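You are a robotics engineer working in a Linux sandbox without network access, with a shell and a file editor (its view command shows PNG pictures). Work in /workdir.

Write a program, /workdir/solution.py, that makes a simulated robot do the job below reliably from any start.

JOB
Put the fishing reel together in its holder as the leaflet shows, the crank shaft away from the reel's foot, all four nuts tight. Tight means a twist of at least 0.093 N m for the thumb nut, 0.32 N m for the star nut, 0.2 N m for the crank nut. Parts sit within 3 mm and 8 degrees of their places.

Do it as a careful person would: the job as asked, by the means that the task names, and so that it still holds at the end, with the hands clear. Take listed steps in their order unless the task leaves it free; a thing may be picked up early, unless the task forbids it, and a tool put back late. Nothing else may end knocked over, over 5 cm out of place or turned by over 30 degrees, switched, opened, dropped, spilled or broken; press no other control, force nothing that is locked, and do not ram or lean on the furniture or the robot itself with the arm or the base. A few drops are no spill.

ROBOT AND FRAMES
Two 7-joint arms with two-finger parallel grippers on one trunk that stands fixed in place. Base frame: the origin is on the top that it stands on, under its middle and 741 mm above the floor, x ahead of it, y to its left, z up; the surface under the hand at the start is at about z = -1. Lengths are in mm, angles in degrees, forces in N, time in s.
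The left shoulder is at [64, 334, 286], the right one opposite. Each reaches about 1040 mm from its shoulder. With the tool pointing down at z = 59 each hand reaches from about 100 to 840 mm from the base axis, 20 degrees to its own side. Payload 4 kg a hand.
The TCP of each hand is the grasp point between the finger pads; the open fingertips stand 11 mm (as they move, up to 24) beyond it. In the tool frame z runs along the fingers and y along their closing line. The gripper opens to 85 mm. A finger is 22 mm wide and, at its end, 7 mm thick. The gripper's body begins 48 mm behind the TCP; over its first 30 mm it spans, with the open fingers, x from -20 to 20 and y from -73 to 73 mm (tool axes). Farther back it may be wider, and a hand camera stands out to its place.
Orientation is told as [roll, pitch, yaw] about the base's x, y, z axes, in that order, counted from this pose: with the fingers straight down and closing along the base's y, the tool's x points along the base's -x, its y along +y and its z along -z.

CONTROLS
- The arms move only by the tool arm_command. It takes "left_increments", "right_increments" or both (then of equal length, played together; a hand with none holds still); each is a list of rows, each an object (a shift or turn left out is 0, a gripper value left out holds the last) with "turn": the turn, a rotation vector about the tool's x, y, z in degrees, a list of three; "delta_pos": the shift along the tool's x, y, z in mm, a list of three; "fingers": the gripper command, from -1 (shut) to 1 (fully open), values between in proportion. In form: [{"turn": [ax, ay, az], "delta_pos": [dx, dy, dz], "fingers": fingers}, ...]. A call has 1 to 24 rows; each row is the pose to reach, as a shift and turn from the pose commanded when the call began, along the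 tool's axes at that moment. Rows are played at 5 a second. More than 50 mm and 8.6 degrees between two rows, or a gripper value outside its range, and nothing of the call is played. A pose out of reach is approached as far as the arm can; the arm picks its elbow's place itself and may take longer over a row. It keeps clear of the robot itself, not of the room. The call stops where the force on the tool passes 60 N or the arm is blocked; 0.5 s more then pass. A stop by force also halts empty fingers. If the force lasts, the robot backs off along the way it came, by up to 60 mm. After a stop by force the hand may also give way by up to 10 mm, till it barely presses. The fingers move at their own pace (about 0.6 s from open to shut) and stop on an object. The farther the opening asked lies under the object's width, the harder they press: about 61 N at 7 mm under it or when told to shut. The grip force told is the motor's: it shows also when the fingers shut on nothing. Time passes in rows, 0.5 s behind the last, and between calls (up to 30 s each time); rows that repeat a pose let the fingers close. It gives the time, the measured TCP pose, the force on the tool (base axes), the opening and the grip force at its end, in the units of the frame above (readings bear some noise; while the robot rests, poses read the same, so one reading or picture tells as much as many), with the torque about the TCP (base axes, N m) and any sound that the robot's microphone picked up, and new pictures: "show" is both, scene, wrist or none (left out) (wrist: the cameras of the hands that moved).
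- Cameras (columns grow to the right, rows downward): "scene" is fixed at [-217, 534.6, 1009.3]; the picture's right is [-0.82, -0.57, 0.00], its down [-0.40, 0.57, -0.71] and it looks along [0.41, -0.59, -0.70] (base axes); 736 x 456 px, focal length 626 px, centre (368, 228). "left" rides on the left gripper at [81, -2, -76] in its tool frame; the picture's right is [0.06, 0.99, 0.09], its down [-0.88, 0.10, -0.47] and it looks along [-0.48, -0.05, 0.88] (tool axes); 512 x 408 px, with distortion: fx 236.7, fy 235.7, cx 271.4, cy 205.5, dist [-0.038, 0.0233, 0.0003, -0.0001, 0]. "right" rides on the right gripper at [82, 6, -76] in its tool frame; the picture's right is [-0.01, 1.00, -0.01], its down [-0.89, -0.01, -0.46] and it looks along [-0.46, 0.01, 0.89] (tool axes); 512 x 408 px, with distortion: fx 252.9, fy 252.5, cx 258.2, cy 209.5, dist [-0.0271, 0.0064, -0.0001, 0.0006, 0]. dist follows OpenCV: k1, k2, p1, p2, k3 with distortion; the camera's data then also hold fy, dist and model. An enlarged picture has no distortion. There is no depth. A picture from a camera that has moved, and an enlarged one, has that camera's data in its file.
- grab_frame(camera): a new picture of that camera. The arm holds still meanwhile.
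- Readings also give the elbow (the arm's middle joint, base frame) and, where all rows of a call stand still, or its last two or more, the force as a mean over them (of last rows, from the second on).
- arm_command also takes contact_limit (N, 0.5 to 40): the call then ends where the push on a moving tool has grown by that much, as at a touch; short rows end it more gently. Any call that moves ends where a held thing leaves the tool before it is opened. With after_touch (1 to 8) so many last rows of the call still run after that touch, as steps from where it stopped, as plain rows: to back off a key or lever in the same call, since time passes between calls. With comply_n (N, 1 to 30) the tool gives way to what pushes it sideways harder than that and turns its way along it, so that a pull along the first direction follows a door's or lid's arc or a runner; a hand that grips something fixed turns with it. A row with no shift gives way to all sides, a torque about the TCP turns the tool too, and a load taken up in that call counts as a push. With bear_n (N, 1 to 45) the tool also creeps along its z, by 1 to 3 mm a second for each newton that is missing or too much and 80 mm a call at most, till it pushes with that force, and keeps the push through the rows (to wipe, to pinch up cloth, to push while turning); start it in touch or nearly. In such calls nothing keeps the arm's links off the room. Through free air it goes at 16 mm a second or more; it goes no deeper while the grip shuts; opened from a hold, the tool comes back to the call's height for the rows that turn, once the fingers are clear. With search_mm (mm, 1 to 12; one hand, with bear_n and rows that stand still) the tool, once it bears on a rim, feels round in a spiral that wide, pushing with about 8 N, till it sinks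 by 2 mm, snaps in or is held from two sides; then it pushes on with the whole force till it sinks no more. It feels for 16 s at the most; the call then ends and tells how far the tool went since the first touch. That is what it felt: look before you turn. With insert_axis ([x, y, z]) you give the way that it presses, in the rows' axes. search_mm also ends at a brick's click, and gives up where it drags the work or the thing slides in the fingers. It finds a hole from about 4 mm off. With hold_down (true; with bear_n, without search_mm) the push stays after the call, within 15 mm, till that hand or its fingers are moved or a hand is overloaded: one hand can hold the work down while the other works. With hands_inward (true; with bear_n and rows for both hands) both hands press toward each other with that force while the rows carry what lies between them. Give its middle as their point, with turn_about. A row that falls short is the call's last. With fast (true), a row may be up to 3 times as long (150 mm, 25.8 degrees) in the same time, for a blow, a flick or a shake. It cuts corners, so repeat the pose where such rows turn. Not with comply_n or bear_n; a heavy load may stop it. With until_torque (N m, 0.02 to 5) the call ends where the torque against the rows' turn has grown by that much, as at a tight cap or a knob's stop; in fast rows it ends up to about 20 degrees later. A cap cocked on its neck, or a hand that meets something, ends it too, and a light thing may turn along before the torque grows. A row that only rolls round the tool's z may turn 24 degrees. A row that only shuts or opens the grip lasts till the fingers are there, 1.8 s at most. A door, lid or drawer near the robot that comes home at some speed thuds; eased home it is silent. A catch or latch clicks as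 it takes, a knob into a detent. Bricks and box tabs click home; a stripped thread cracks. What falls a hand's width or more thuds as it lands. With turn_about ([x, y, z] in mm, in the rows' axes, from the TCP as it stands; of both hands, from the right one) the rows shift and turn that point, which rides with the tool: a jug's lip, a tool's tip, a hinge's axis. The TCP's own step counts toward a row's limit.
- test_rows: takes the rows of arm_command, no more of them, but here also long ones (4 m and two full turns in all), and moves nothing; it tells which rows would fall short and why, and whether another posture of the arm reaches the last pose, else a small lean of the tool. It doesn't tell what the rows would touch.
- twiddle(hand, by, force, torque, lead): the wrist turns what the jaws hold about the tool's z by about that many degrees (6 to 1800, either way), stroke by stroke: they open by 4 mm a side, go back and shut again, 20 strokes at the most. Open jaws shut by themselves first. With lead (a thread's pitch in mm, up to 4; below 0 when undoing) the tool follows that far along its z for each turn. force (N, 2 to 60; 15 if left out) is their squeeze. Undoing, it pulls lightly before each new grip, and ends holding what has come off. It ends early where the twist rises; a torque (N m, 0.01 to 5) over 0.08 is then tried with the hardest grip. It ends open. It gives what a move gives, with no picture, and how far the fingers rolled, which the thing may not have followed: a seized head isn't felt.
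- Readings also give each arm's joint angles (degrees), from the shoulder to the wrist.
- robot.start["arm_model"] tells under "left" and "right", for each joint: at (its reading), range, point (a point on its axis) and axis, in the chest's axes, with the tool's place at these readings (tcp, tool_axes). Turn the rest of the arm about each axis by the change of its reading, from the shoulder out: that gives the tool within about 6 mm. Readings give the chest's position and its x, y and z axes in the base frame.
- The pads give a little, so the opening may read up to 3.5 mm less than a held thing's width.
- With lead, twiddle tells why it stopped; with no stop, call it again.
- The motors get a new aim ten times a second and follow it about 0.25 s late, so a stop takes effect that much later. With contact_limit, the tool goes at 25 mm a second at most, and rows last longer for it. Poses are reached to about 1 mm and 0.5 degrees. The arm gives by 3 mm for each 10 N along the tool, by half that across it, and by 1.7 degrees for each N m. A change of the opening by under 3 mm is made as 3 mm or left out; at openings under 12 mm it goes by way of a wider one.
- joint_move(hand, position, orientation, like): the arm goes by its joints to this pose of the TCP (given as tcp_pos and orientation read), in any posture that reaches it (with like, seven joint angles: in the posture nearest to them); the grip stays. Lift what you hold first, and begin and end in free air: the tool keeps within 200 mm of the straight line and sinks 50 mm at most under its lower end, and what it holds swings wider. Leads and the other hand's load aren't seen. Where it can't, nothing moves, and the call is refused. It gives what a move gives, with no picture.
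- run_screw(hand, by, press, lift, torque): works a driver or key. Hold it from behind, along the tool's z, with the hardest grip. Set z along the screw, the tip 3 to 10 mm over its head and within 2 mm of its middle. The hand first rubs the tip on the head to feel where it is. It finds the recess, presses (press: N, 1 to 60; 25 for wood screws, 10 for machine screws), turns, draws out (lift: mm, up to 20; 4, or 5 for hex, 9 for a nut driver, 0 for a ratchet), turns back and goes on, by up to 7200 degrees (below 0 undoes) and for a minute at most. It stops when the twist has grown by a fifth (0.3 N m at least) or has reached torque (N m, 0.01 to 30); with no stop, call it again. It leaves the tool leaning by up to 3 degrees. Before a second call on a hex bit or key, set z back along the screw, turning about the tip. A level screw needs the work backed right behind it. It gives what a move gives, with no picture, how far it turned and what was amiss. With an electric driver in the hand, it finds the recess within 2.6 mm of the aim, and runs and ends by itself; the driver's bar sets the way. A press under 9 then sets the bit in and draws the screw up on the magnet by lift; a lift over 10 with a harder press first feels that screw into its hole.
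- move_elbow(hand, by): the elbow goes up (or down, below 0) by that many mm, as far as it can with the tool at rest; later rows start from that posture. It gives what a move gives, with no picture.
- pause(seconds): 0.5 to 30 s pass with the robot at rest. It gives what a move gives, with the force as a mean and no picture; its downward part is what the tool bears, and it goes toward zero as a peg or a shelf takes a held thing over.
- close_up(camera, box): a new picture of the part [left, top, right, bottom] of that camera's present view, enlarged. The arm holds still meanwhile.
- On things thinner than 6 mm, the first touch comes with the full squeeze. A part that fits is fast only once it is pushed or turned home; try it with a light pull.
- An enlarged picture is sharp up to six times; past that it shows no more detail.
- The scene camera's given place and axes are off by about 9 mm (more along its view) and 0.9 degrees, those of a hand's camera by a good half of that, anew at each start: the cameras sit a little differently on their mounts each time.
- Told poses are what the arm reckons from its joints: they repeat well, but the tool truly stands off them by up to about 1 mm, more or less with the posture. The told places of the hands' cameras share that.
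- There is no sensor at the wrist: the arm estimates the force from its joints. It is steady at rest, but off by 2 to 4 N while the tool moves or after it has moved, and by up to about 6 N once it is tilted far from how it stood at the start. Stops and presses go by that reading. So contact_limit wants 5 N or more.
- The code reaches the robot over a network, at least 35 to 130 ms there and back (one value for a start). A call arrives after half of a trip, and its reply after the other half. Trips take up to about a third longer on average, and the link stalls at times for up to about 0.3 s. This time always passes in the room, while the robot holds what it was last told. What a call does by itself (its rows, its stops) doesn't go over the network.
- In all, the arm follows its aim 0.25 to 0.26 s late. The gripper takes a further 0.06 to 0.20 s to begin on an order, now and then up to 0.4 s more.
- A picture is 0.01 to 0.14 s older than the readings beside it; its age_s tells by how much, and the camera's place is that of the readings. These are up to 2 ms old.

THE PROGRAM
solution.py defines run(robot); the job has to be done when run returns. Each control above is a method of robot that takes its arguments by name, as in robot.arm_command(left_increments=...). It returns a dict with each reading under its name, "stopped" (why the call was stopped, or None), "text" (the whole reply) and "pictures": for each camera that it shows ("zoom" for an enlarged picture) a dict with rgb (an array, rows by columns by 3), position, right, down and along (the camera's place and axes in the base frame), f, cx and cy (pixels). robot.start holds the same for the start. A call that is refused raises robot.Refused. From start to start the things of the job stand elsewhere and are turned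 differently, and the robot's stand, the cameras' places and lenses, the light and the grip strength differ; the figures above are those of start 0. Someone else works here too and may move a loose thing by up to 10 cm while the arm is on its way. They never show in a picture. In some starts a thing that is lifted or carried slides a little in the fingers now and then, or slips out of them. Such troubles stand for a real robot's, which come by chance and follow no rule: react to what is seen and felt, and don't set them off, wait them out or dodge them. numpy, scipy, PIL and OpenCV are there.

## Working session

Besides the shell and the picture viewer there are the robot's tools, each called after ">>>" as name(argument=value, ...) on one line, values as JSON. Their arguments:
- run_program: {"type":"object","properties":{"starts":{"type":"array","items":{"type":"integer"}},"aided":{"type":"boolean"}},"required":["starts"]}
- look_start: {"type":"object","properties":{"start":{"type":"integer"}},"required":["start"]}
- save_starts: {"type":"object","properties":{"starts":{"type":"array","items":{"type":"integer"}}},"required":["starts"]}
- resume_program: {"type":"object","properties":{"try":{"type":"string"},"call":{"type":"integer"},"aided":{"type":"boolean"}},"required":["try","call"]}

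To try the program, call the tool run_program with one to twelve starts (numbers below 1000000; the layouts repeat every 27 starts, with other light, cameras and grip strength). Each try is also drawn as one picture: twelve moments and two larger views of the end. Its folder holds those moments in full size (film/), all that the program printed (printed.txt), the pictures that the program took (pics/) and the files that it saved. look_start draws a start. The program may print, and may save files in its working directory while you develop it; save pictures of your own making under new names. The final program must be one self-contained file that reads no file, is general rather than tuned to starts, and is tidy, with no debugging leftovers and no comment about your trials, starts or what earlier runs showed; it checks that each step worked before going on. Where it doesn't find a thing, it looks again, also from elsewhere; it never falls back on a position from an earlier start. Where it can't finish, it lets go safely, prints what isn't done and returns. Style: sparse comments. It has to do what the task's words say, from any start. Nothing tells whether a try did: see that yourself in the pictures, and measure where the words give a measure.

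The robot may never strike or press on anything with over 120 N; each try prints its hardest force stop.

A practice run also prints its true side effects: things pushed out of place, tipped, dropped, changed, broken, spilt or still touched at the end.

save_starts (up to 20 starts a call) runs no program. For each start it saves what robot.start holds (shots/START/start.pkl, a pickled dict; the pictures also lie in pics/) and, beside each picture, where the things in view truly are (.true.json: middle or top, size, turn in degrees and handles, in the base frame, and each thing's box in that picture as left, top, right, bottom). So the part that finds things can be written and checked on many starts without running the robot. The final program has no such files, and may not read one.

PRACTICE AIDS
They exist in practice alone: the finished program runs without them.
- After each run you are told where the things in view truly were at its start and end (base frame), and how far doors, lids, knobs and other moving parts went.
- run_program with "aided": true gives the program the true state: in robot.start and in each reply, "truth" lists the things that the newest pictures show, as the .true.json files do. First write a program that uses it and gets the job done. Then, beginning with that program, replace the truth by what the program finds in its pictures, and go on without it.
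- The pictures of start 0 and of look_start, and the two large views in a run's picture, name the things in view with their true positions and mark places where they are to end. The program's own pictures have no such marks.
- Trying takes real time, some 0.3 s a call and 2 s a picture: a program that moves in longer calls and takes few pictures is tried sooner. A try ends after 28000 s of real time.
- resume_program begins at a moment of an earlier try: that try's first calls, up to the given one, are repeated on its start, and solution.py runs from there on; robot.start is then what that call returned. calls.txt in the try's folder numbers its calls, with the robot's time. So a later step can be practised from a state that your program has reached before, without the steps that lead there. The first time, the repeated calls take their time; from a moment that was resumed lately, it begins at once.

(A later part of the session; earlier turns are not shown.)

```bash
cd /workdir && cat src/e_arm.py src/f_bench.py
```

```text
from d_vision import *  #DEV


# ---------------------------------------------------------------- the arms

UPPER_ARM, FOREARM, HAND = 421, 314, 309
OPEN = 85
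STROKE = 120
MARGIN = 0.035


class Trouble(Exception):
    """A step did not work."""


def tip(width):
    """How far the fingertips stand beyond the TCP at this opening."""
    return np.sqrt(57.15 ** 2 - (width / 2 - 5.5) ** 2) - 32.9


def finger_boxes(width):
    end, near = tip(width), width / 2
    finger = ((11, 0, 6.6, -37.4, 0), (8, 6, 14, -45, -6), (19, 0, 31, -60, -39), (19, 0, min(44, 73 - near), -72, -55))
    return [(-x, x, *sorted((side * (near + y0), side * (near + y1))), end + z0, end + z1)
            for x, y0, y1, z0, z1 in finger for side in (1, -1)] + [(-20, 20, -73, 73, -100, -48)]


@lru_cache(maxsize=64)
def finger_shape(width):
    s = Shape()
    for box in finger_boxes(width):
        s.box(*box, edges=False)
    return s


@lru_cache(maxsize=64)
def hand_balls(width):
    """The hand as balls in the tool's frame."""
    balls = [(0, 0, z, 40) for z in range(-135, -HAND, -35)] + [(0, 0, -HAND, 50)]
    for box in finger_boxes(width) + [(-56, -30, -17, 17, -121, -77), (33, 78, -46, 46, -164, -139)]:
        spans = np.reshape(box, (3, 2))
        r = np.diff(spans).min() / 2
        inner = [np.linspace(a + r, b - r, int((b - a - 2 * r) / (1.7 * r) + 1.9)) for a, b in spans]
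        balls += [*product(*inner, [r]), *product(*spans, [0])]
    return np.array(balls)


def link(a, b, radius):
    return Body(Shape().solid(radius, -radius, norm(b - a) + radius), pose(a, swing(Z, unit(b - a + 0.01))))


def between(A, B, step):
    """The way from A to B, in rows that the arm takes."""
    move = change(A, B)
    rolls = norm(move[:3]) + norm(np.cross(move[3:], A[:3, 2])) < 1e-4
    count = int(max(norm(move[:3]) / step, norm(move[3:]) / (23.8 if rolls else 8.4))) + 1
    return [nudge(A, move * k / count) for k in range(1, count)] + [B]


class Arm:
    def __init__(self, robot, name):
        self.robot, self.name = robot, name
        self.side = 1 if name == "left" else -1
        start = robot.start
        self.shoulder = start["chest position"] + start["arm_model"][name]["point"][0] * FLAT
        self.read(start)
        self.aim = self.T
        self.lens = robot.grab_frame(camera=name)["pictures"][name]
        self.mount = inv(self.T) @ camera_pose(self.lens)
        self.correction = np.eye(4)
        self.grey = np.median(self.lens["rgb"][:250], axis=(0, 1))
        self.load = self.load_seen = self.grasp = None
        self.sag = 0

    def read(self, reply):
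        turn = Rotation.from_euler("xyz", reply[self.name + "_orientation"], degrees=True)
        self.T = pose(reply[self.name + "_tcp_pos"], turn.as_rotvec(degrees=True)) @ DOWN
        self.force = np.array(reply[self.name + "_wrist_force"])
        self.twist = reply[self.name + "_torque"][2]
        self.elbow = np.array(reply[self.name + "_elbow"])
        self.joints = np.array(reply[self.name + "_joint angles"])
        self.width = reply[self.name + "_width"]
        self.stopped = reply["stopped"]
        note_reply(self, reply)  #LOG
        return reply

    def wrist(self, T):
        return T[:3, 3] - HAND * T[:3, 2] - self.shoulder

    def posture(self, T):
        """The joint angles at T with the elbow straight up."""
        wrist = self.wrist(T)
        span, azimuth = norm(wrist), bearing(wrist)
        bend = np.arccos(np.clip((span ** 2 - UPPER_ARM ** 2 - FOREARM ** 2) / (2 * UPPER_ARM * FOREARM), -1, 1))
        lean, bend = np.degrees([np.arccos(wrist[2] / span) - np.arcsin(FOREARM * np.sin(bend) / span), bend])
        rest = (rz(azimuth) @ ry(lean + bend)).T @ T
        return np.array([-self.side * azimuth, lean, 0, bend, self.side * bearing(rest[:, 2]), slant(rest),
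                         -self.side * bearing(rest[2])])

    def strain(self, T):
        """How near the joints come to their ends at T, from 0 (nowhere) to 1 (out of reach) and more."""
        ends = abs(self.posture(T)[[0, 4, 5, 6]] - [0, 0, 64, 0]) / [160, 100, 50, 165]
        return max(*ends, abs(norm(self.wrist(T)) - 491) / 240)

    def reach(self, T, joints):
        """Goes to T by the joints; False if the robot will not."""
        angles = Rotation.from_matrix((T @ DOWN)[:3, :3]).as_euler("xyz", degrees=True)
        before = self.joints, _STATE['t']  #LOG
        try:
            self.read(self.robot.joint_move(hand=self.name, position=T[:3, 3].tolist(), orientation=angles.tolist(),
                                            like=joints.tolist()))
        except self.robot.Refused:
            log('      REFUSED', self.name, self.joints, joints, T[:3, 3])  #LOG
            return False
        log('      hop', self.name, abs(self.joints - before[0]).max(), _STATE['t'] - before[1], abs(self.joints - joints).max(), norm(change(T, self.T)))  #LOG
        self.aim = self.T
        return True

    def straighten(self):
        """Raises the elbow, which swings out as the tool turns, in steps that leave the tool where it is."""
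        T = self.aim
        for remaining in range(int(abs(self.joints[2]) / 28), 0, -1):
            if not self.reach(T, self.joints + (self.posture(T) - self.joints) / (remaining + 0.2)) or self.stopped:
                return

    def hop(self, poses):
        """As many of the poses as lie on one straight move of the joints."""
        joints = (np.array([self.posture(T) for T in poses]) - self.posture(self.aim)) * [1, 1, 1, 1, 1, 0.7, 0.25]
        for count in range(2, len(poses) + 1):
            direction = unit(joints[count - 1])
            if norm(joints[:count] - np.outer(joints[:count] @ direction, direction), axis=1).max() > 0.8:
                return poses[:count - 1]
        return poses

    def holds(self):
        return bool(self.load) and self.width > self.grasp.hold.width - 4.5

    def coordinates(self, T):
        """Azimuth and radius of the wrist, height of the TCP, and the tool's lean and yaw against the arm."""
        wrist = self.wrist(T)
        local = rz(-bearing(wrist)) @ T
        lean = swing(-Z, local[:3, 2])
        yaw = wrap(bearing((pose(turn=-lean) @ local)[:, 0]))
        return np.r_[bearing(wrist), norm(wrist[:2]), T[2, 3], lean, yaw]

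    def placed(self, c):
        """The pose with these coordinates, its radius kept within reach."""
        T = rz(c[0]) @ pose(turn=c[3:6]) @ rz(c[6] + 180) @ DOWN
        rise = c[2] - HAND * T[2, 2] - self.shoulder[2]
        radius = np.clip(c[1], *np.sqrt((np.array([258, 724]) ** 2 - rise ** 2).clip(0)))
        T[:3, 3] = self.shoulder + radius * heading(c[0]) + rise * Z + HAND * T[:3, 2]
        return T

    def path(self, stops, step):
        poses = []
        for a, b in zip(stops, stops[1:]):
            probe = [self.placed(c) for c in np.linspace(a, b, 9)]
            moves = np.array([change(A, B) for A, B in zip(probe, probe[1:])])
            count = 8 * max(norm(moves[:, :3], axis=1).max() / step, norm(moves[:, 3:], axis=1).max() / 8.2)
            poses += [self.placed(c) for c in np.linspace(a, b, int(count + 0.99) + 1)[1:]]
        return poses

    def balls(self, poses, width, load=None, margin=MARGIN):
        """The arm, its hand and the load at each of the poses, with a margin that grows away from the fingertips."""
        hand = np.vstack([hand_balls(width), [*apply(self.mount @ self.correction, -16 * Z), 22]])
        hand[:, 3] += 0.5 + margin * (tip(width) - hand[:, 2])
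        if load:
            hand = np.vstack([hand, np.insert(apply(load.T, load.shape.skin), 3, 0, axis=1)])
        balls = []
        for T in poses:
            wrist, lean = self.wrist(T), np.radians(self.posture(T)[1])
            elbow = UPPER_ARM * (np.sin(lean) * unit(wrist * FLAT) + np.cos(lean) * Z)
            limbs = self.shoulder + np.r_[np.linspace(wrist, elbow, 6)[1:], np.linspace(elbow / 2, elbow, 4)]
            balls += [np.c_[apply(T, hand[:, :3]), hand[:, 3]], np.insert(limbs, 3, 56, axis=1)]
        return np.vstack(balls)

    def links(self):
        wrist, palm = self.shoulder + self.wrist(self.T), apply(self.T, -110 * Z)
        return [link(self.shoulder, self.elbow, 62), link(self.elbow, wrist, 58), link(wrist, palm, 48),
                Body(Shape().box(-58, 108, -75, 75, -165, 24), self.T)]

    def play(self, poses, width=None, step=48, **options):
        """Goes through the poses; False if the arm was stopped or fell short."""
        poses = [T for A, B in zip([self.aim] + poses, poses) for T in between(A, B, step)]
        for i in range(0, len(poses), 24):
            rows = []
            for T in poses[i:i + 24]:
                move = inv(self.aim) @ T
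                rows.append({"delta_pos": move[:3, 3].tolist(), "turn": turn_of(move).tolist()})
                if width is not None:
                    rows[-1]["fingers"] = float(np.clip(2 * width / OPEN - 1, -1, 1))
            reply = self.read(self.robot.arm_command(**{self.name + "_increments": rows}, **options))
            if self.stopped or "out of reach" in reply["text"]:
                self.aim = self.T
                return False
            self.aim = T
        return True

    def line(self, goal, step=12, width=None, rest=False, **options):
        arrived = self.play((1 + 2 * rest) * [goal], width, step, **options)
        if arrived and rest:
            self.aim = nudge(self.aim, 0.4 * change(self.aim, self.T))
        return arrived

    def roll(self, angle, step=23.5, **options):
        count = int(abs(angle) / step) + 1
        return self.play([self.aim @ rz(angle * (k + 1) / count) for k in range(count)], **options)

    def feel(self, goal, step):
        """Goes toward the goal till the tool touches something; True if it did."""
        return not self.line(goal, step, contact_limit=8)

    def rise(self, height):
        return self.line(up(height) @ self.aim, 10, rest=True)

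    def grip(self, width):
        self.play(2 * [self.aim], width)

    def camera(self, T):
        return T @ self.mount @ self.correction

    def pixels(self, T, points):
        local = apply(inv(self.camera(T)), points)
        return [self.lens["cx"], self.lens["cy"]] + self.lens["f"] * local[..., :2] / np.maximum(local[..., 2:], 20)

    def enlarge(self, u=0, v=0, half=np.inf):
        rows, columns = self.lens["rgb"].shape[:2]
        half = int(np.clip(half, rows / 12, rows / 2))
        wide = int(half * columns / rows)
        u, v = int(np.clip(u, wide, columns - wide)), int(np.clip(v, half, rows - half))
        reply = self.robot.close_up(camera=self.name, box=[u - wide, v - half, u + wide, v + half])
        view = View(reply["pictures"]["zoom"], self.correction, self.grey)
        view.arm, view.tool = self, view.told @ inv(self.mount)
        view.screens.append(Body(finger_shape(self.width), view.tool))
        return view

    def look(self, point, radius):
        depth = max(apply(inv(self.camera(self.T)), point)[2], 20)
        return self.enlarge(*self.pixels(self.T, point), self.lens["f"] * radius / depth)
from e_arm import *  #DEV


# ---------------------------------------------------------------- moving about the bench

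LOOKOUT = 370
MAST = Shape().solid(56, -15, 50).solid(44, 50, 92).box(-118, 70, -28, 28, 88, 112).solid(20, 100, 1200, (-8, 0))
COLUMN = Shape().solid(48, -300, 60).box(-52, 52, -52, 52, -300, -282)
WALL = Shape().box(-1200, 1200, 110, 1500, 0, 1200)
OVER_REEL = Shape().solid(56, -140, 0)


class Bench:
    """What is known to stand on the bench, and safe ways for the arms among it."""

    def __init__(self, robot):
        self.robot = robot
        self.arms = [Arm(robot, "left"), Arm(robot, "right")]
        self.table = -4
        self.trunk = [Body(MAST, np.eye(4))] + [Body(COLUMN, pose(arm.shoulder)) for arm in self.arms]
        self.holder = self.leaflet = self.frame = None
        self.reel, self.loose, self.cartons = [], [], []
        self.cruise = LOOKOUT - 25

    def other(self, arm):
        return self.arms[arm is self.arms[0]]

    @property
    def reel_top(self):
        return max(part.T[2, 3] + part.kind.height for part in self.reel)

    def bodies(self, without=()):
        known = self.trunk + self.loose + [self.holder]
        known += [Thing(part.kind, self.frame @ part.T) for part in self.reel if part not in without]
        known += [self.leaflet, Body(WALL, self.leaflet.T)] if self.leaflet else []
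        return [body for body in known if body and body not in without]

    def obstacles(self, without=()):
        return self.bodies(without) + self.cartons

    def look(self, arm, point, radius, without=()):
        view = arm.look(point, radius)
        view.screens += self.bodies(without) + self.other(arm).links()
        return view

    def route(self, arm, goal, width):
        """A low way to the goal that keeps well clear of everything, and the share of clearance that it lacks."""
        a, b = arm.coordinates(arm.aim), arm.coordinates(goal)
        bodies = self.obstacles() + self.other(arm).links()
        bodies += [Body(OVER_REEL, self.frame @ up(self.reel_top))] if self.reel else []
        ends = [arm.balls([arm.aim], arm.width, arm.load), arm.balls([goal], width, arm.load)]
        wanted = np.minimum(gaps(np.vstack(ends), bodies) - 2, 20)
        hang = max(c[2] - (balls[:, 2] - balls[:, 3]).min() for c, balls in zip((a, b), ends))
        lowest = max(a[2], b[2], self.table + self.cruise + hang)

        def way(stops):
            stops[:, 2] = stops[:, 2].clip(lowest, max(lowest, 420))
            poses = arm.path([a, *stops, b], 30 if arm.load else 42) or [goal]
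            balls = np.vstack([arm.balls(poses[:2], arm.width, arm.load), arm.balls(poses[1:] or poses, width, arm.load)])
            lack = (wanted - gaps(balls, bodies, 25)) / np.maximum(wanted, 3)
            strain = max(map(arm.strain, poses)) - max(1.03, arm.strain(arm.aim))
            return norm(lack.clip(0)) + (0.5 + strain) * (strain > 0), poses, stops

        best = (np.inf,)
        for radius, rise in product((None, 300, 190), (0, 35, 70, 120, 190, 290)):
            if best[0] > 0.15:
                stops = [np.r_[c[0], r or c[1], lowest + rise, c[3:]] for c, r in ((a, 0), (a, radius), (b, radius), (b, 0))]
                best = min(best, way(np.array(stops)), key=first)
        for shake in np.random.default_rng(0).normal(size=(80, 4, 7)) * [4, 25, 20, 0, 0, 0, 12]:
            if best[0] > 0.15:
                best = min(best, way(best[2] + shake), key=first)
        return best[:2]

    def follow(self, arm, poses, width):
        """Goes along a way. Its ends and stretches near the robot itself are played as rows,
        the rest as moves of the joints, which keep the elbow up."""
        if len(poses) > 6:
            robot = self.trunk + self.other(arm).links()
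            if not arm.play(poses[:2]):
                return False
            arm.straighten()
            poses = poses[2:]
            while len(poses) > 2 and not arm.stopped:
                hop = arm.hop(poses[:-2])
                poses = poses[len(hop):]
                free = gaps(arm.balls([arm.aim] + hop, OPEN, arm.load), robot).min() > 20
                if not (free and arm.reach(hop[-1], arm.posture(hop[-1])) or arm.play(hop)):
                    return False
            if arm.stopped:
                return False
        return arm.play(poses, width)

    def travel(self, arm, goal, width=None):
        for _ in range(3):
            if width is not None and width < arm.width - 5:
                arm.grip(width)
            lack, poses = self.route(arm, goal, arm.width if width is None else width)
            if lack > .15: log('  tight route', arm.name, lack, arm.coordinates(arm.aim), arm.coordinates(goal))  #LOG
            if lack > 0.75:
                raise Trouble("no free way for the %s arm" % arm.name)
            if self.follow(arm, poses, width) and arm.line(goal, width=width, rest=True):
                return
            if arm.stopped:
                break
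        raise Trouble("the %s arm was held up on its way" % arm.name)

    def park(self, arm, point):
        """Keeps this arm folded up, away from the point and from the reel."""
        def nearness(T):
            return -min(norm((T[:3, 3] - point)[:2]), 400) - min(norm((T - self.frame)[:2, 3]), 450) / 2

        now, bodies = arm.coordinates(arm.aim), self.obstacles() + self.other(arm).links()
        folded = abs(now[1] - 235) + abs(now[2] - 410) < 10
        spots = [arm.placed([arm.side * azimuth, 235, 410, 0, 0, 0, 0]) for azimuth in range(-150, 151, 15)]
        for T in sorted(spots, key=lambda T: nearness(T) + abs(bearing(arm.wrist(T)) - now[0]) / 4 + 60 * (T[0, 3] < 0)):
            if folded and nearness(arm.aim) < nearness(T) + 30:
                return
            if gaps(arm.balls([T], OPEN), bodies).min() > 30 and self.route(arm, T, OPEN)[0] < 0.6:
                return self.travel(arm, T, OPEN)

    def send(self, arm, goal, width=None):
        """Makes room for the arm and takes it to the goal."""
        self.park(self.other(arm), goal[:3, 3])
        self.travel(arm, goal, width)
```

```bash
cd /workdir && cat src/g_finding.py
```

```text
from f_bench import *  #DEV


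# ---------------------------------------------------------------- finding things

CELL = 50
FAINT, LIKELY, SURE = 0.16, 0.25, 0.42


def matches(views, shapes, poses, reach, step):
    """The scores and poses, best first, at which the shapes agree with the views within reach of any of the poses."""
    shifts = lattice(reach, step)
    scores = np.array([np.mean([agreement(view, shape, T, shifts, step) for view in views for shape in shapes], axis=0)
                       for T in poses])
    while scores.max() > -1:
        i, j = np.unravel_index(scores.argmax(), scores.shape)
        yield float(scores[i, j]), pose(shifts[j]) @ poses[i]
        scores[:, norm(shifts - shifts[j], axis=1) < 2.5 * step] = -1


def best_match(views, shapes, poses, reach, step):
    return next(matches(views, shapes, poses, reach, step))


def refine(views, shapes, T, spread, reaches, about=(0, 0, 0)):
    def moved(x):
        return nudge(T @ pose(about), x) @ inv(pose(about))

    pairs = list(product(views, shapes))
    return moved(fit(pairs, lambda x: len(pairs) * [moved(x)], spread, reaches)[0])


def spun(kind, T, period, step):
    """T turned about the vertical through the part's middle, in turns that move its rim by step."""
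    period = 360 if 10 < slant(T) < 170 else period
    count = max(1, round(np.radians(period) * kind.extent / step))
    middle = pose(apply(T, kind.middle))
    return [middle @ rz(period * k / count) @ inv(middle) @ T for k in range(count)]


def tinted(view, kind, T, shifts):
    uv = view.project(apply(T, kind.spots) + shifts[:, None])
    return sample(view.colours[kind.colour].view(np.uint8), uv).mean(1) > 0.45


def settle(view, kind, T, rise, lean):
    """The part as the view shows it, given roughly where it is."""
    step = max(kind.step / 3.5, 2 * view.scale(T[:3, 3]), kind.extent / 40)
    if kind.sketch is not kind.shape:
        count = round(np.radians(kind.period) * kind.radius / step)
        _, T = best_match([view], [kind.shape], [T @ rz(kind.period * k / count) for k in range(count)], 3, step)
    T = refine([view], [kind.shape], T, (3, 3, rise, lean, lean, 5), (1.5 * kind.step, 1.5 * step, 0.7), kind.middle)
    coloured = tinted(view, kind, T, np.zeros((1, 3)))[0]
    return Thing(kind, T, likeness(view, kind.shape, T) * (1 if coloured else 0.7))


def locate(view, kind, T, reach, rise=1, lean=0.3):
    """The part as the view shows it, sought within reach of T, about rise above or below and tipped by about lean."""
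    toward = unit(view.eye - T[:3, 3])
    poses = [pose(d * toward) @ P for P in spun(kind, T, kind.sketch_period, 2 * kind.step)
             for d in ((-8, 0, 8, 16) if rise > 4 else (0,))]
    if lean > 2:
        _, level = best_match([view], [kind.sketch], poses, reach, kind.step)
        poses = [nudge(level @ pose(kind.middle), np.r_[0, 0, 0, angle * heading(way)]) @ pose(-kind.middle)
                 for angle in (12, 25, 38) for way in range(0, 360, 30)]
        poses = [pose((apply(level - P, kind.shape.skin))[:, 2].max() * toward) @ P for P in poses]
    peaks = list(islice(matches([view], [kind.sketch], poses, reach, kind.step), 3))
    thing = max((settle(view, kind, P, rise, lean) for score, P in peaks if score > peaks[0][0] - 0.1), key=scoring)
    thing.T = kind.aligned(thing.T, T)
    return thing


def suspects(view, kind, rest, cell, ground):
    """The best score and pose for such a part within a cell of the bench."""
    shifts = lattice(CELL / 2, kind.step)
    shifts[:, 2] = ground(cell + shifts) - cell[2]
    T = pose(cell) @ kind.resting(rx(rest))
    shifts, best = shifts[view.shows(apply(T, kind.middle) + 2 * Z + shifts)], (0, None)
    for P in spun(kind, T, kind.sketch_period, 2.5 * kind.step) if len(shifts) else ():
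        likely = shifts[tinted(view, kind, P, shifts)]
        if len(likely):
            scores = agreement(view, kind.sketch, P, likely, kind.step, 60, screened=False)
            if scores.max() > best[0]:
                best = scores.max(), pose(likely[scores.argmax()]) @ P
    return best


def busy(view, cell):
    uv = view.project(cell + 10 * Z + lattice(0.7 * CELL, 1.5))
    return np.percentile(norm(sample(view.directions(2), uv / 2), axis=1), 99) > 0.55


def overlap(a, b):
    if {a.kind, b.kind} == {BLOCK, SPOOL}:
        return False
    inner = [np.vstack([t.middle, t.middle + 0.7 * (apply(t.T, t.shape.skin) - t.middle)]) for t in (a, b)]
    return min(t.shape.distance(t.local(points)).min() for t, points in zip((b, a), inner)) < -1


class Finder(Bench):
    def __init__(self, robot, wanted):
        super().__init__(robot)
        self.wanted, self.overviews, self.stands = wanted, [], []

    def cells(self):
        points = lattice(600, CELL) + (self.frame[:3, 3] * FLAT if self.reel else [300, 0, 0]) + self.table * Z
        if not self.leaflet:
            return points[(points[:, 0] > 0) & (points[:, 0] < 500)]
        return points[abs(self.leaflet.local(points)[:, 1] + 380) < 320]

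    def overview(self, arm):
        view, cells = arm.enlarge(), self.cells()
        view.screens += self.trunk + self.other(arm).links()
        cells = cells[view.shows(cells)]
        if len(cells) > 12:
            view.grey = arm.grey = np.median(sample(view.smooth, view.project(cells)), axis=0)
        self.overviews = self.overviews[:30] + [view]
        return view

    def sight_frame(self, arm):
        """Blue things in the arm's view, rated by how well they pass for the frame on its square holder."""
        wide, shapes = self.overview(arm), [dish_shape(), HOLDER.shape]
        _, _, stats, middles = cv2.connectedComponentsWithStats(wide.colours["blue"].astype(np.uint8))
        for i in 1 + np.argsort(-stats[1:, 4])[:3]:
            spot = wide.on_level(middles[i], self.table + BOARD + 12) - 12 * Z
            if stats[i, 4] > 150 and norm(spot) < 900:
                view = arm.look(spot + 20 * Z, 130)
                _, T = best_match([view], shapes, [pose(spot) @ rz(a) for a in range(0, 90, 5)], 32, 4)
                T = refine([view], shapes, T, (8, 8, 10, 0.7, 0.7, 4), (7, 4, 2))
                score, T = best_match([view], shapes, [T], 0, 2.5)
                log('  frame?', arm.name, spot, score, _)  #LOG
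                yield score, T

    def find_frame(self):
        sightings = []
        for arm in self.arms:
            arm.line(up(390 - arm.aim[2, 3]) @ arm.aim, 30, OPEN, rest=True)
            sightings += self.sight_frame(arm)
        for arm in self.arms:
            T = arm.placed([np.clip(arm.coordinates(arm.aim)[0], -20, 20), 270, 400, 0, 0, 0, 0])
            arm.reach(T, arm.posture(T))
        for (azimuth, yaw), arm in product(((-25, 125), (-25, -125), (30, -125), (30, 125)), self.arms):
            if len(self.overviews) > 3 and max((score for score, _ in sightings), default=0) > 0.45:
                break
            self.travel(arm, arm.placed([arm.side * azimuth, 260, 390, 0, 0, 0, arm.side * yaw]))
            sightings += self.sight_frame(arm)
        score, T = max(sightings, key=first, default=(0, None))
        if score < 0.32:
            raise Trouble("the reel frame was not found")
        self.frame = pose(T[:3, 3] * FLAT + (self.table + BOARD) * Z) @ rz(bearing(T[:, 0]))
        self.reel, self.holder = [Thing(FRAME, np.eye(4))], Thing(HOLDER, self.frame)

    def find_leaflet(self):
        views = self.overviews + [View(self.robot.grab_frame(camera="scene")["pictures"]["scene"])]
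        around = [self.frame @ rz(a) @ pose((0, 330, -BOARD)) for a in range(0, 360, 3)]
        _, T = best_match(views, [LEAFLET.shape], around, 128, 8)
        log('  leaflet', _, six(T))  #LOG
        self.leaflet = Thing(LEAFLET, T)
        self.measure_leaflet()

    def measure_leaflet(self):
        T = up(self.table - self.leaflet.T[2, 3]) @ self.leaflet.T
        self.leaflet.T = refine(self.overviews, [LEAFLET.shape], T, (10, 10, 0.1, 0.01, 0.01, 3), (12, 8, 5))

    def calibrate(self, arm):
        """Measures the frame and how the camera sits on the hand, from pictures all round and a touch."""
        centre, views = self.frame[:3, 3], []
        middle = arm.coordinates(tool(centre + 140 * Z, 0))
        turn = 1 if arm.coordinates(arm.aim)[6] > 0 else -1
        for out, rise, yaw in ((0, 80, 130), (0, 0, 130), (0, 0, 45), (0, 0, -45), (0, 0, -130), (55, 0, -80), (-55, 0, -80)):
            c = np.r_[middle[0], min(middle[1], 640) + out, middle[2] + rise, 0, 0, 0, turn * yaw]
            c[2] += max(0, 230 - c[1])
            self.send(arm, arm.placed(c), OPEN)
            views.append(arm.look(centre + 30 * Z, 95))
            self.overview(arm)
            self.cruise = 0

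        def placing(x):
            error = inv(pose(x[6:9], x[9:]))
            return [view.T @ error @ inv(view.told) @ nudge(self.frame, x) for view in views]

        spread = (10, 10, 0.5, 0.1, 0.1, 3, 6, 6, 8, 0.6, 0.6, 0.6)
        x, _ = fit([(view, dish_shape()) for view in views], placing, spread, (20, 16, 12, 8, 5, 3, 2))
        scores = [sum(agreement(view, FRAME.shape, T @ rz(yaw), np.zeros((1, 3)), 3, 400)[0]
                      for view, T in zip(views[::2], placing(x)[::2])) for yaw in range(0, 360, 3)]
        self.frame = self.frame @ rz(3 * np.argmax(scores))
        x, quality = fit([(view, FRAME.shape) for view in views], placing, spread, (4, 2, 1, 1), x)
        log('  calibrated', arm.name, x, quality)  #LOG
        if quality < 0.45:
            raise Trouble("the reel frame could not be measured")
        arm.correction, self.frame = pose(x[6:9], x[9:]), nudge(self.frame, x)
        self.touch_rod(arm)
        self.cruise = LOOKOUT - 25
        for view in views + self.overviews:
            view.T = view.told @ view.arm.correction
        level = pose(self.frame[:3, 3]) @ rz(bearing(self.frame[:, 0]))
        _, T = best_match(views[::2], [HOLDER.shape], [level @ rz(a) for a in range(-44, 45, 2)], 3, 3)
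        self.holder.T = refine(views, [HOLDER.shape], T, (3, 3, 0.01, 0.01, 0.01, 2), (4, 2))
        self.table = self.frame[2, 3] - BOARD

    def touch_rod(self, arm):
        """Pictures leave open how high the cameras sit; a fingertip laid on a rod's end settles that."""
        yaw = bearing(-arm.aim[:, 0])
        rods = [tool(apply(self.frame, (*at, FRAME.height)), yaw) @ pose((0, 3, -tip(0))) for at in (ROD_A, ROD_B)]
        T = min(rods, key=arm.strain)
        if arm.strain(up(30) @ T) > 0.97 or arm.strain(T) > 0.97:
            return
        self.travel(arm, up(30) @ T, 0)
        if arm.feel(up(-14) @ T, 2) and arm.rise(4) and arm.feel(up(-8) @ arm.aim, 0.7):
            error = arm.T[2, 3] - T[2, 3]
            log('  touch', arm.name, error, arm.width, arm.force)  #LOG
            self.frame = up(error) @ self.frame
            for each in self.arms:
                each.correction = inv(each.mount) @ up(-error) @ each.mount @ each.correction
        arm.rise(30)

    def lookouts(self, cells):
        """Poses high over the bench, each with the cells that its camera would show well."""
        obstacles, bodies = self.obstacles(), [body for body in self.bodies(self.loose + self.reel) if body is not self.holder]
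        for arm, azimuth, radius, yaw in product(self.arms, range(-140, 141, 20), (220, 360, 500), range(-100, 101, 50)):
            T = arm.placed([azimuth, radius, self.table + LOOKOUT, 0, 0, 0, yaw])
            if arm.side * azimuth >= -80 and gaps(arm.balls([T], OPEN), obstacles).min() > 40:
                eye, uv = arm.camera(T)[:3, 3], arm.pixels(T, cells)
                shown = ((uv > 22) & (uv < np.array(arm.lens["rgb"].shape[1::-1]) - 22)).all(1)
                shown &= unit(eye - cells)[:, 2] > 0.72
                shown[shown] = in_sight(eye, cells[shown] + 10 * Z, bodies + [Body(finger_shape(OPEN), T)])
                yield arm, T, shown

    def ground(self, points, without=()):
        """The height at which a part would rest at each point."""
        heights = [np.full(len(points), self.table)]
        for body in self.bodies(without):
            flat = isinstance(body, Thing) and body.kind in (HOLDER, BLOCK, FRAME, PLATE, COVER) and slant(body.T) < 5
            if flat and norm(points - body.centre, axis=1).min() < 170:
                heights.append(body.T[2, 3] + body.shape.top(body.local(points)))
        return np.max(heights, axis=0)

    def note(self, thing):
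        """Keeps a sighting, unless the same spot or all parts of its kind are better accounted for."""
        def worth(t):
            return t.score + min(t.kind.extent, 50) / 400

        rivals = [t for t in self.loose if overlap(t, thing)]
        if thing.score > LIKELY and all(worth(t) < worth(thing) for t in rivals):
            self.loose = [t for t in self.loose if t not in rivals] + [thing]
            spare = self.known(thing.kind)[self.wanted.count(thing.kind):]
            self.loose = [t for t in self.loose if t not in spare]

    def known(self, kind):
        return sorted((t for t in self.loose if t.kind is kind), key=scoring, reverse=True)

    def missing(self, kind):
        return self.wanted.count(kind) - sum(t.score > SURE for t in self.known(kind))

    def examine(self, arm, kind, T, reach, without=()):
        """A close look for the part within reach of T, also higher, lower or more tipped than expected."""
        view = self.look(arm, apply(T, kind.middle), kind.extent + reach + 2, without)
        thing = locate(view, kind, T, reach)
        for good, better, rise, lean in ((0.55, 0.08, 6, 0.3), (SURE, 0.13, 3, 8)):
            if thing.score < good:
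                other = locate(view, kind, T, reach, rise, lean)
                if other.score > thing.score + better and apply(other.T, kind.shape.skin)[:, 2].min() > self.table - 4:
                    thing = other
        return thing, view

    def scan(self, arm, cells, sought):
        """Searches these cells from where the arm stands, for each (kind, rest) that is still missing."""
        wide, uv = self.overview(arm), arm.pixels(arm.T, cells + 10 * Z)
        middles = np.array([*product((0.195, 0.5, 0.805), repeat=2)]) * arm.lens["rgb"].shape[1::-1]
        nearest = norm(uv[:, None] - middles, axis=2).argmin(1)
        tiles = {i: arm.enlarge(*middles[i], 80) for i in set(nearest)}
        cells = [(cell, tiles[i]) for cell, i in zip(cells, nearest) if busy(tiles[i], cell)]
        for kind, rest in sought:
            if self.missing(kind) <= 0:
                continue
            for view in [wide, *tiles.values()]:
                view.screens[1:] = self.bodies([t for t in self.loose if t.score < SURE]) + self.other(arm).links()
            found = [suspects(wide if kind.radius > 25 else tile, kind, rest, cell, self.ground) for cell, tile in cells]
            tried = []
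            for _, T in sorted((f for f in found if f[0] > 0.2), key=lambda f: -f[0]):
                doubtful = [t for t in self.loose if t.score < SURE]
                taken = any(overlap(t, Thing(kind, T)) for t in self.loose + tried if t not in doubtful)
                if not taken and self.missing(kind) > 0 and len(tried) < 2 + 2 * self.wanted.count(kind):
                    tried.append(Thing(kind, T))
                    thing, view = self.examine(arm, kind, T, 7, doubtful)
                    if thing.score > LIKELY: log('    suspect', kind.name, rest, _, thing.score, thing.middle)  #LOG
                    self.note(thing)
        wide.screens[1:] = self.trunk + self.other(arm).links()

    def search(self, sought, stands, near=None, least=0):
        """Looks over the bench, or round one place, from fresh lookouts till nothing sought is missing."""
        cells = self.cells()
        centre, reach = (self.frame[:3, 3], 420) if near is None else (near, 110)
        weights = np.exp(-(norm((cells - centre) * FLAT, axis=1) / reach) ** 2)
        cells, weights = cells[weights > 0.07], weights[weights > 0.07]
        lookouts = list(self.lookouts(cells))
        for count in range(stands):
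            if count >= least and all(self.missing(kind) <= 0 for kind, _ in sought):
                break

            def gain(lookout):
                arm, T, shown = lookout
                used = sum(norm(arm.camera(T)[:3, 3] - eye) < 90 for eye in self.stands[-8:])
                return weights[shown].sum() * 0.6 ** used * np.exp(-norm(change(arm.aim, T)) / 3000)

            arm, T, shown = max(lookouts, key=gain)
            self.stands.append(arm.camera(T)[:3, 3])
            log('  stand', arm.name, arm.coordinates(T), shown.sum(), [k.name for k, r in sought if not r and self.missing(k) > 0])  #LOG
            try:
                self.send(arm, T, OPEN)
            except Trouble:
                continue
            self.scan(arm, cells[shown], sought)
            weights[shown] *= 0.12

    def find_cartons(self):
        """The cartons beside the leaflet: footprints that look brown from all sides, taken as tall."""
        grid = np.mgrid[-850:850:8, -300:200:8, 4:5]
        points = apply(self.leaflet.T, grid.reshape(3, -1).T)
        votes = np.zeros(len(points))
        for view in self.overviews:
            mask = cv2.morphologyEx(view.colours["brown"].view(np.uint8), cv2.MORPH_CLOSE, np.ones((7, 7)))
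            mask = ndimage.binary_fill_holes(mask).view(np.uint8)
            seen, seen_above = (view.shows(p) & in_sight(view.eye, p, [self.leaflet]) for p in (points, points + 65 * Z))
            brown, brown_above = (sample(mask, view.project(p)) > 0 for p in (points, points + 65 * Z))
            votes += seen * ((brown & (brown_above | ~seen_above)) - 0.55)
        filled = (votes > 0) & (self.ground(points) < self.table + 5)
        labels, count = ndimage.label(ndimage.binary_opening(filled.reshape(grid.shape[1:3]), np.ones((3, 3))))
        feet = [points[labels.ravel() == i + 1] for i in range(count)]
        self.cartons = [Body(Shape().prism(foot[ConvexHull(foot[:, :2]).vertices, :2], -20, 305), up(self.table))
                        for foot in feet if len(foot) > 70 and self.leaflet.local(foot)[:, 1].max() > -50]

    def survey(self):
        self.find_frame()
        self.find_leaflet()
        for arm in self.arms:
            self.calibrate(arm)
        self.measure_leaflet()
        kinds = sorted(set(self.wanted), key=lambda kind: -kind.radius - 100 * (kind is SPOOL))
        self.search([(kind, 0) for kind in kinds] + [(SPOOL, 22), (PILLAR, 90), (BLOCK, 0)], 6, least=3)
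        self.find_cartons()
        self.cruise = 80
        log('surveyed', six(self.frame), *[(t.kind.name, round(t.score, 2), t.middle.round().tolist()) for t in self.loose])  #LOG

    def find(self, kind, near=None):
        """The known parts of this kind, after a search where need be: first round the place where one was lost."""
        sought = [(kind, rest) for rest in (0, *kind.rests)]
        if near is not None:
            self.search(sought, 3, near)
        if all(thing.score < 0.35 for thing in self.known(kind)):
            self.search(sought, 6)
        return self.known(kind)
```

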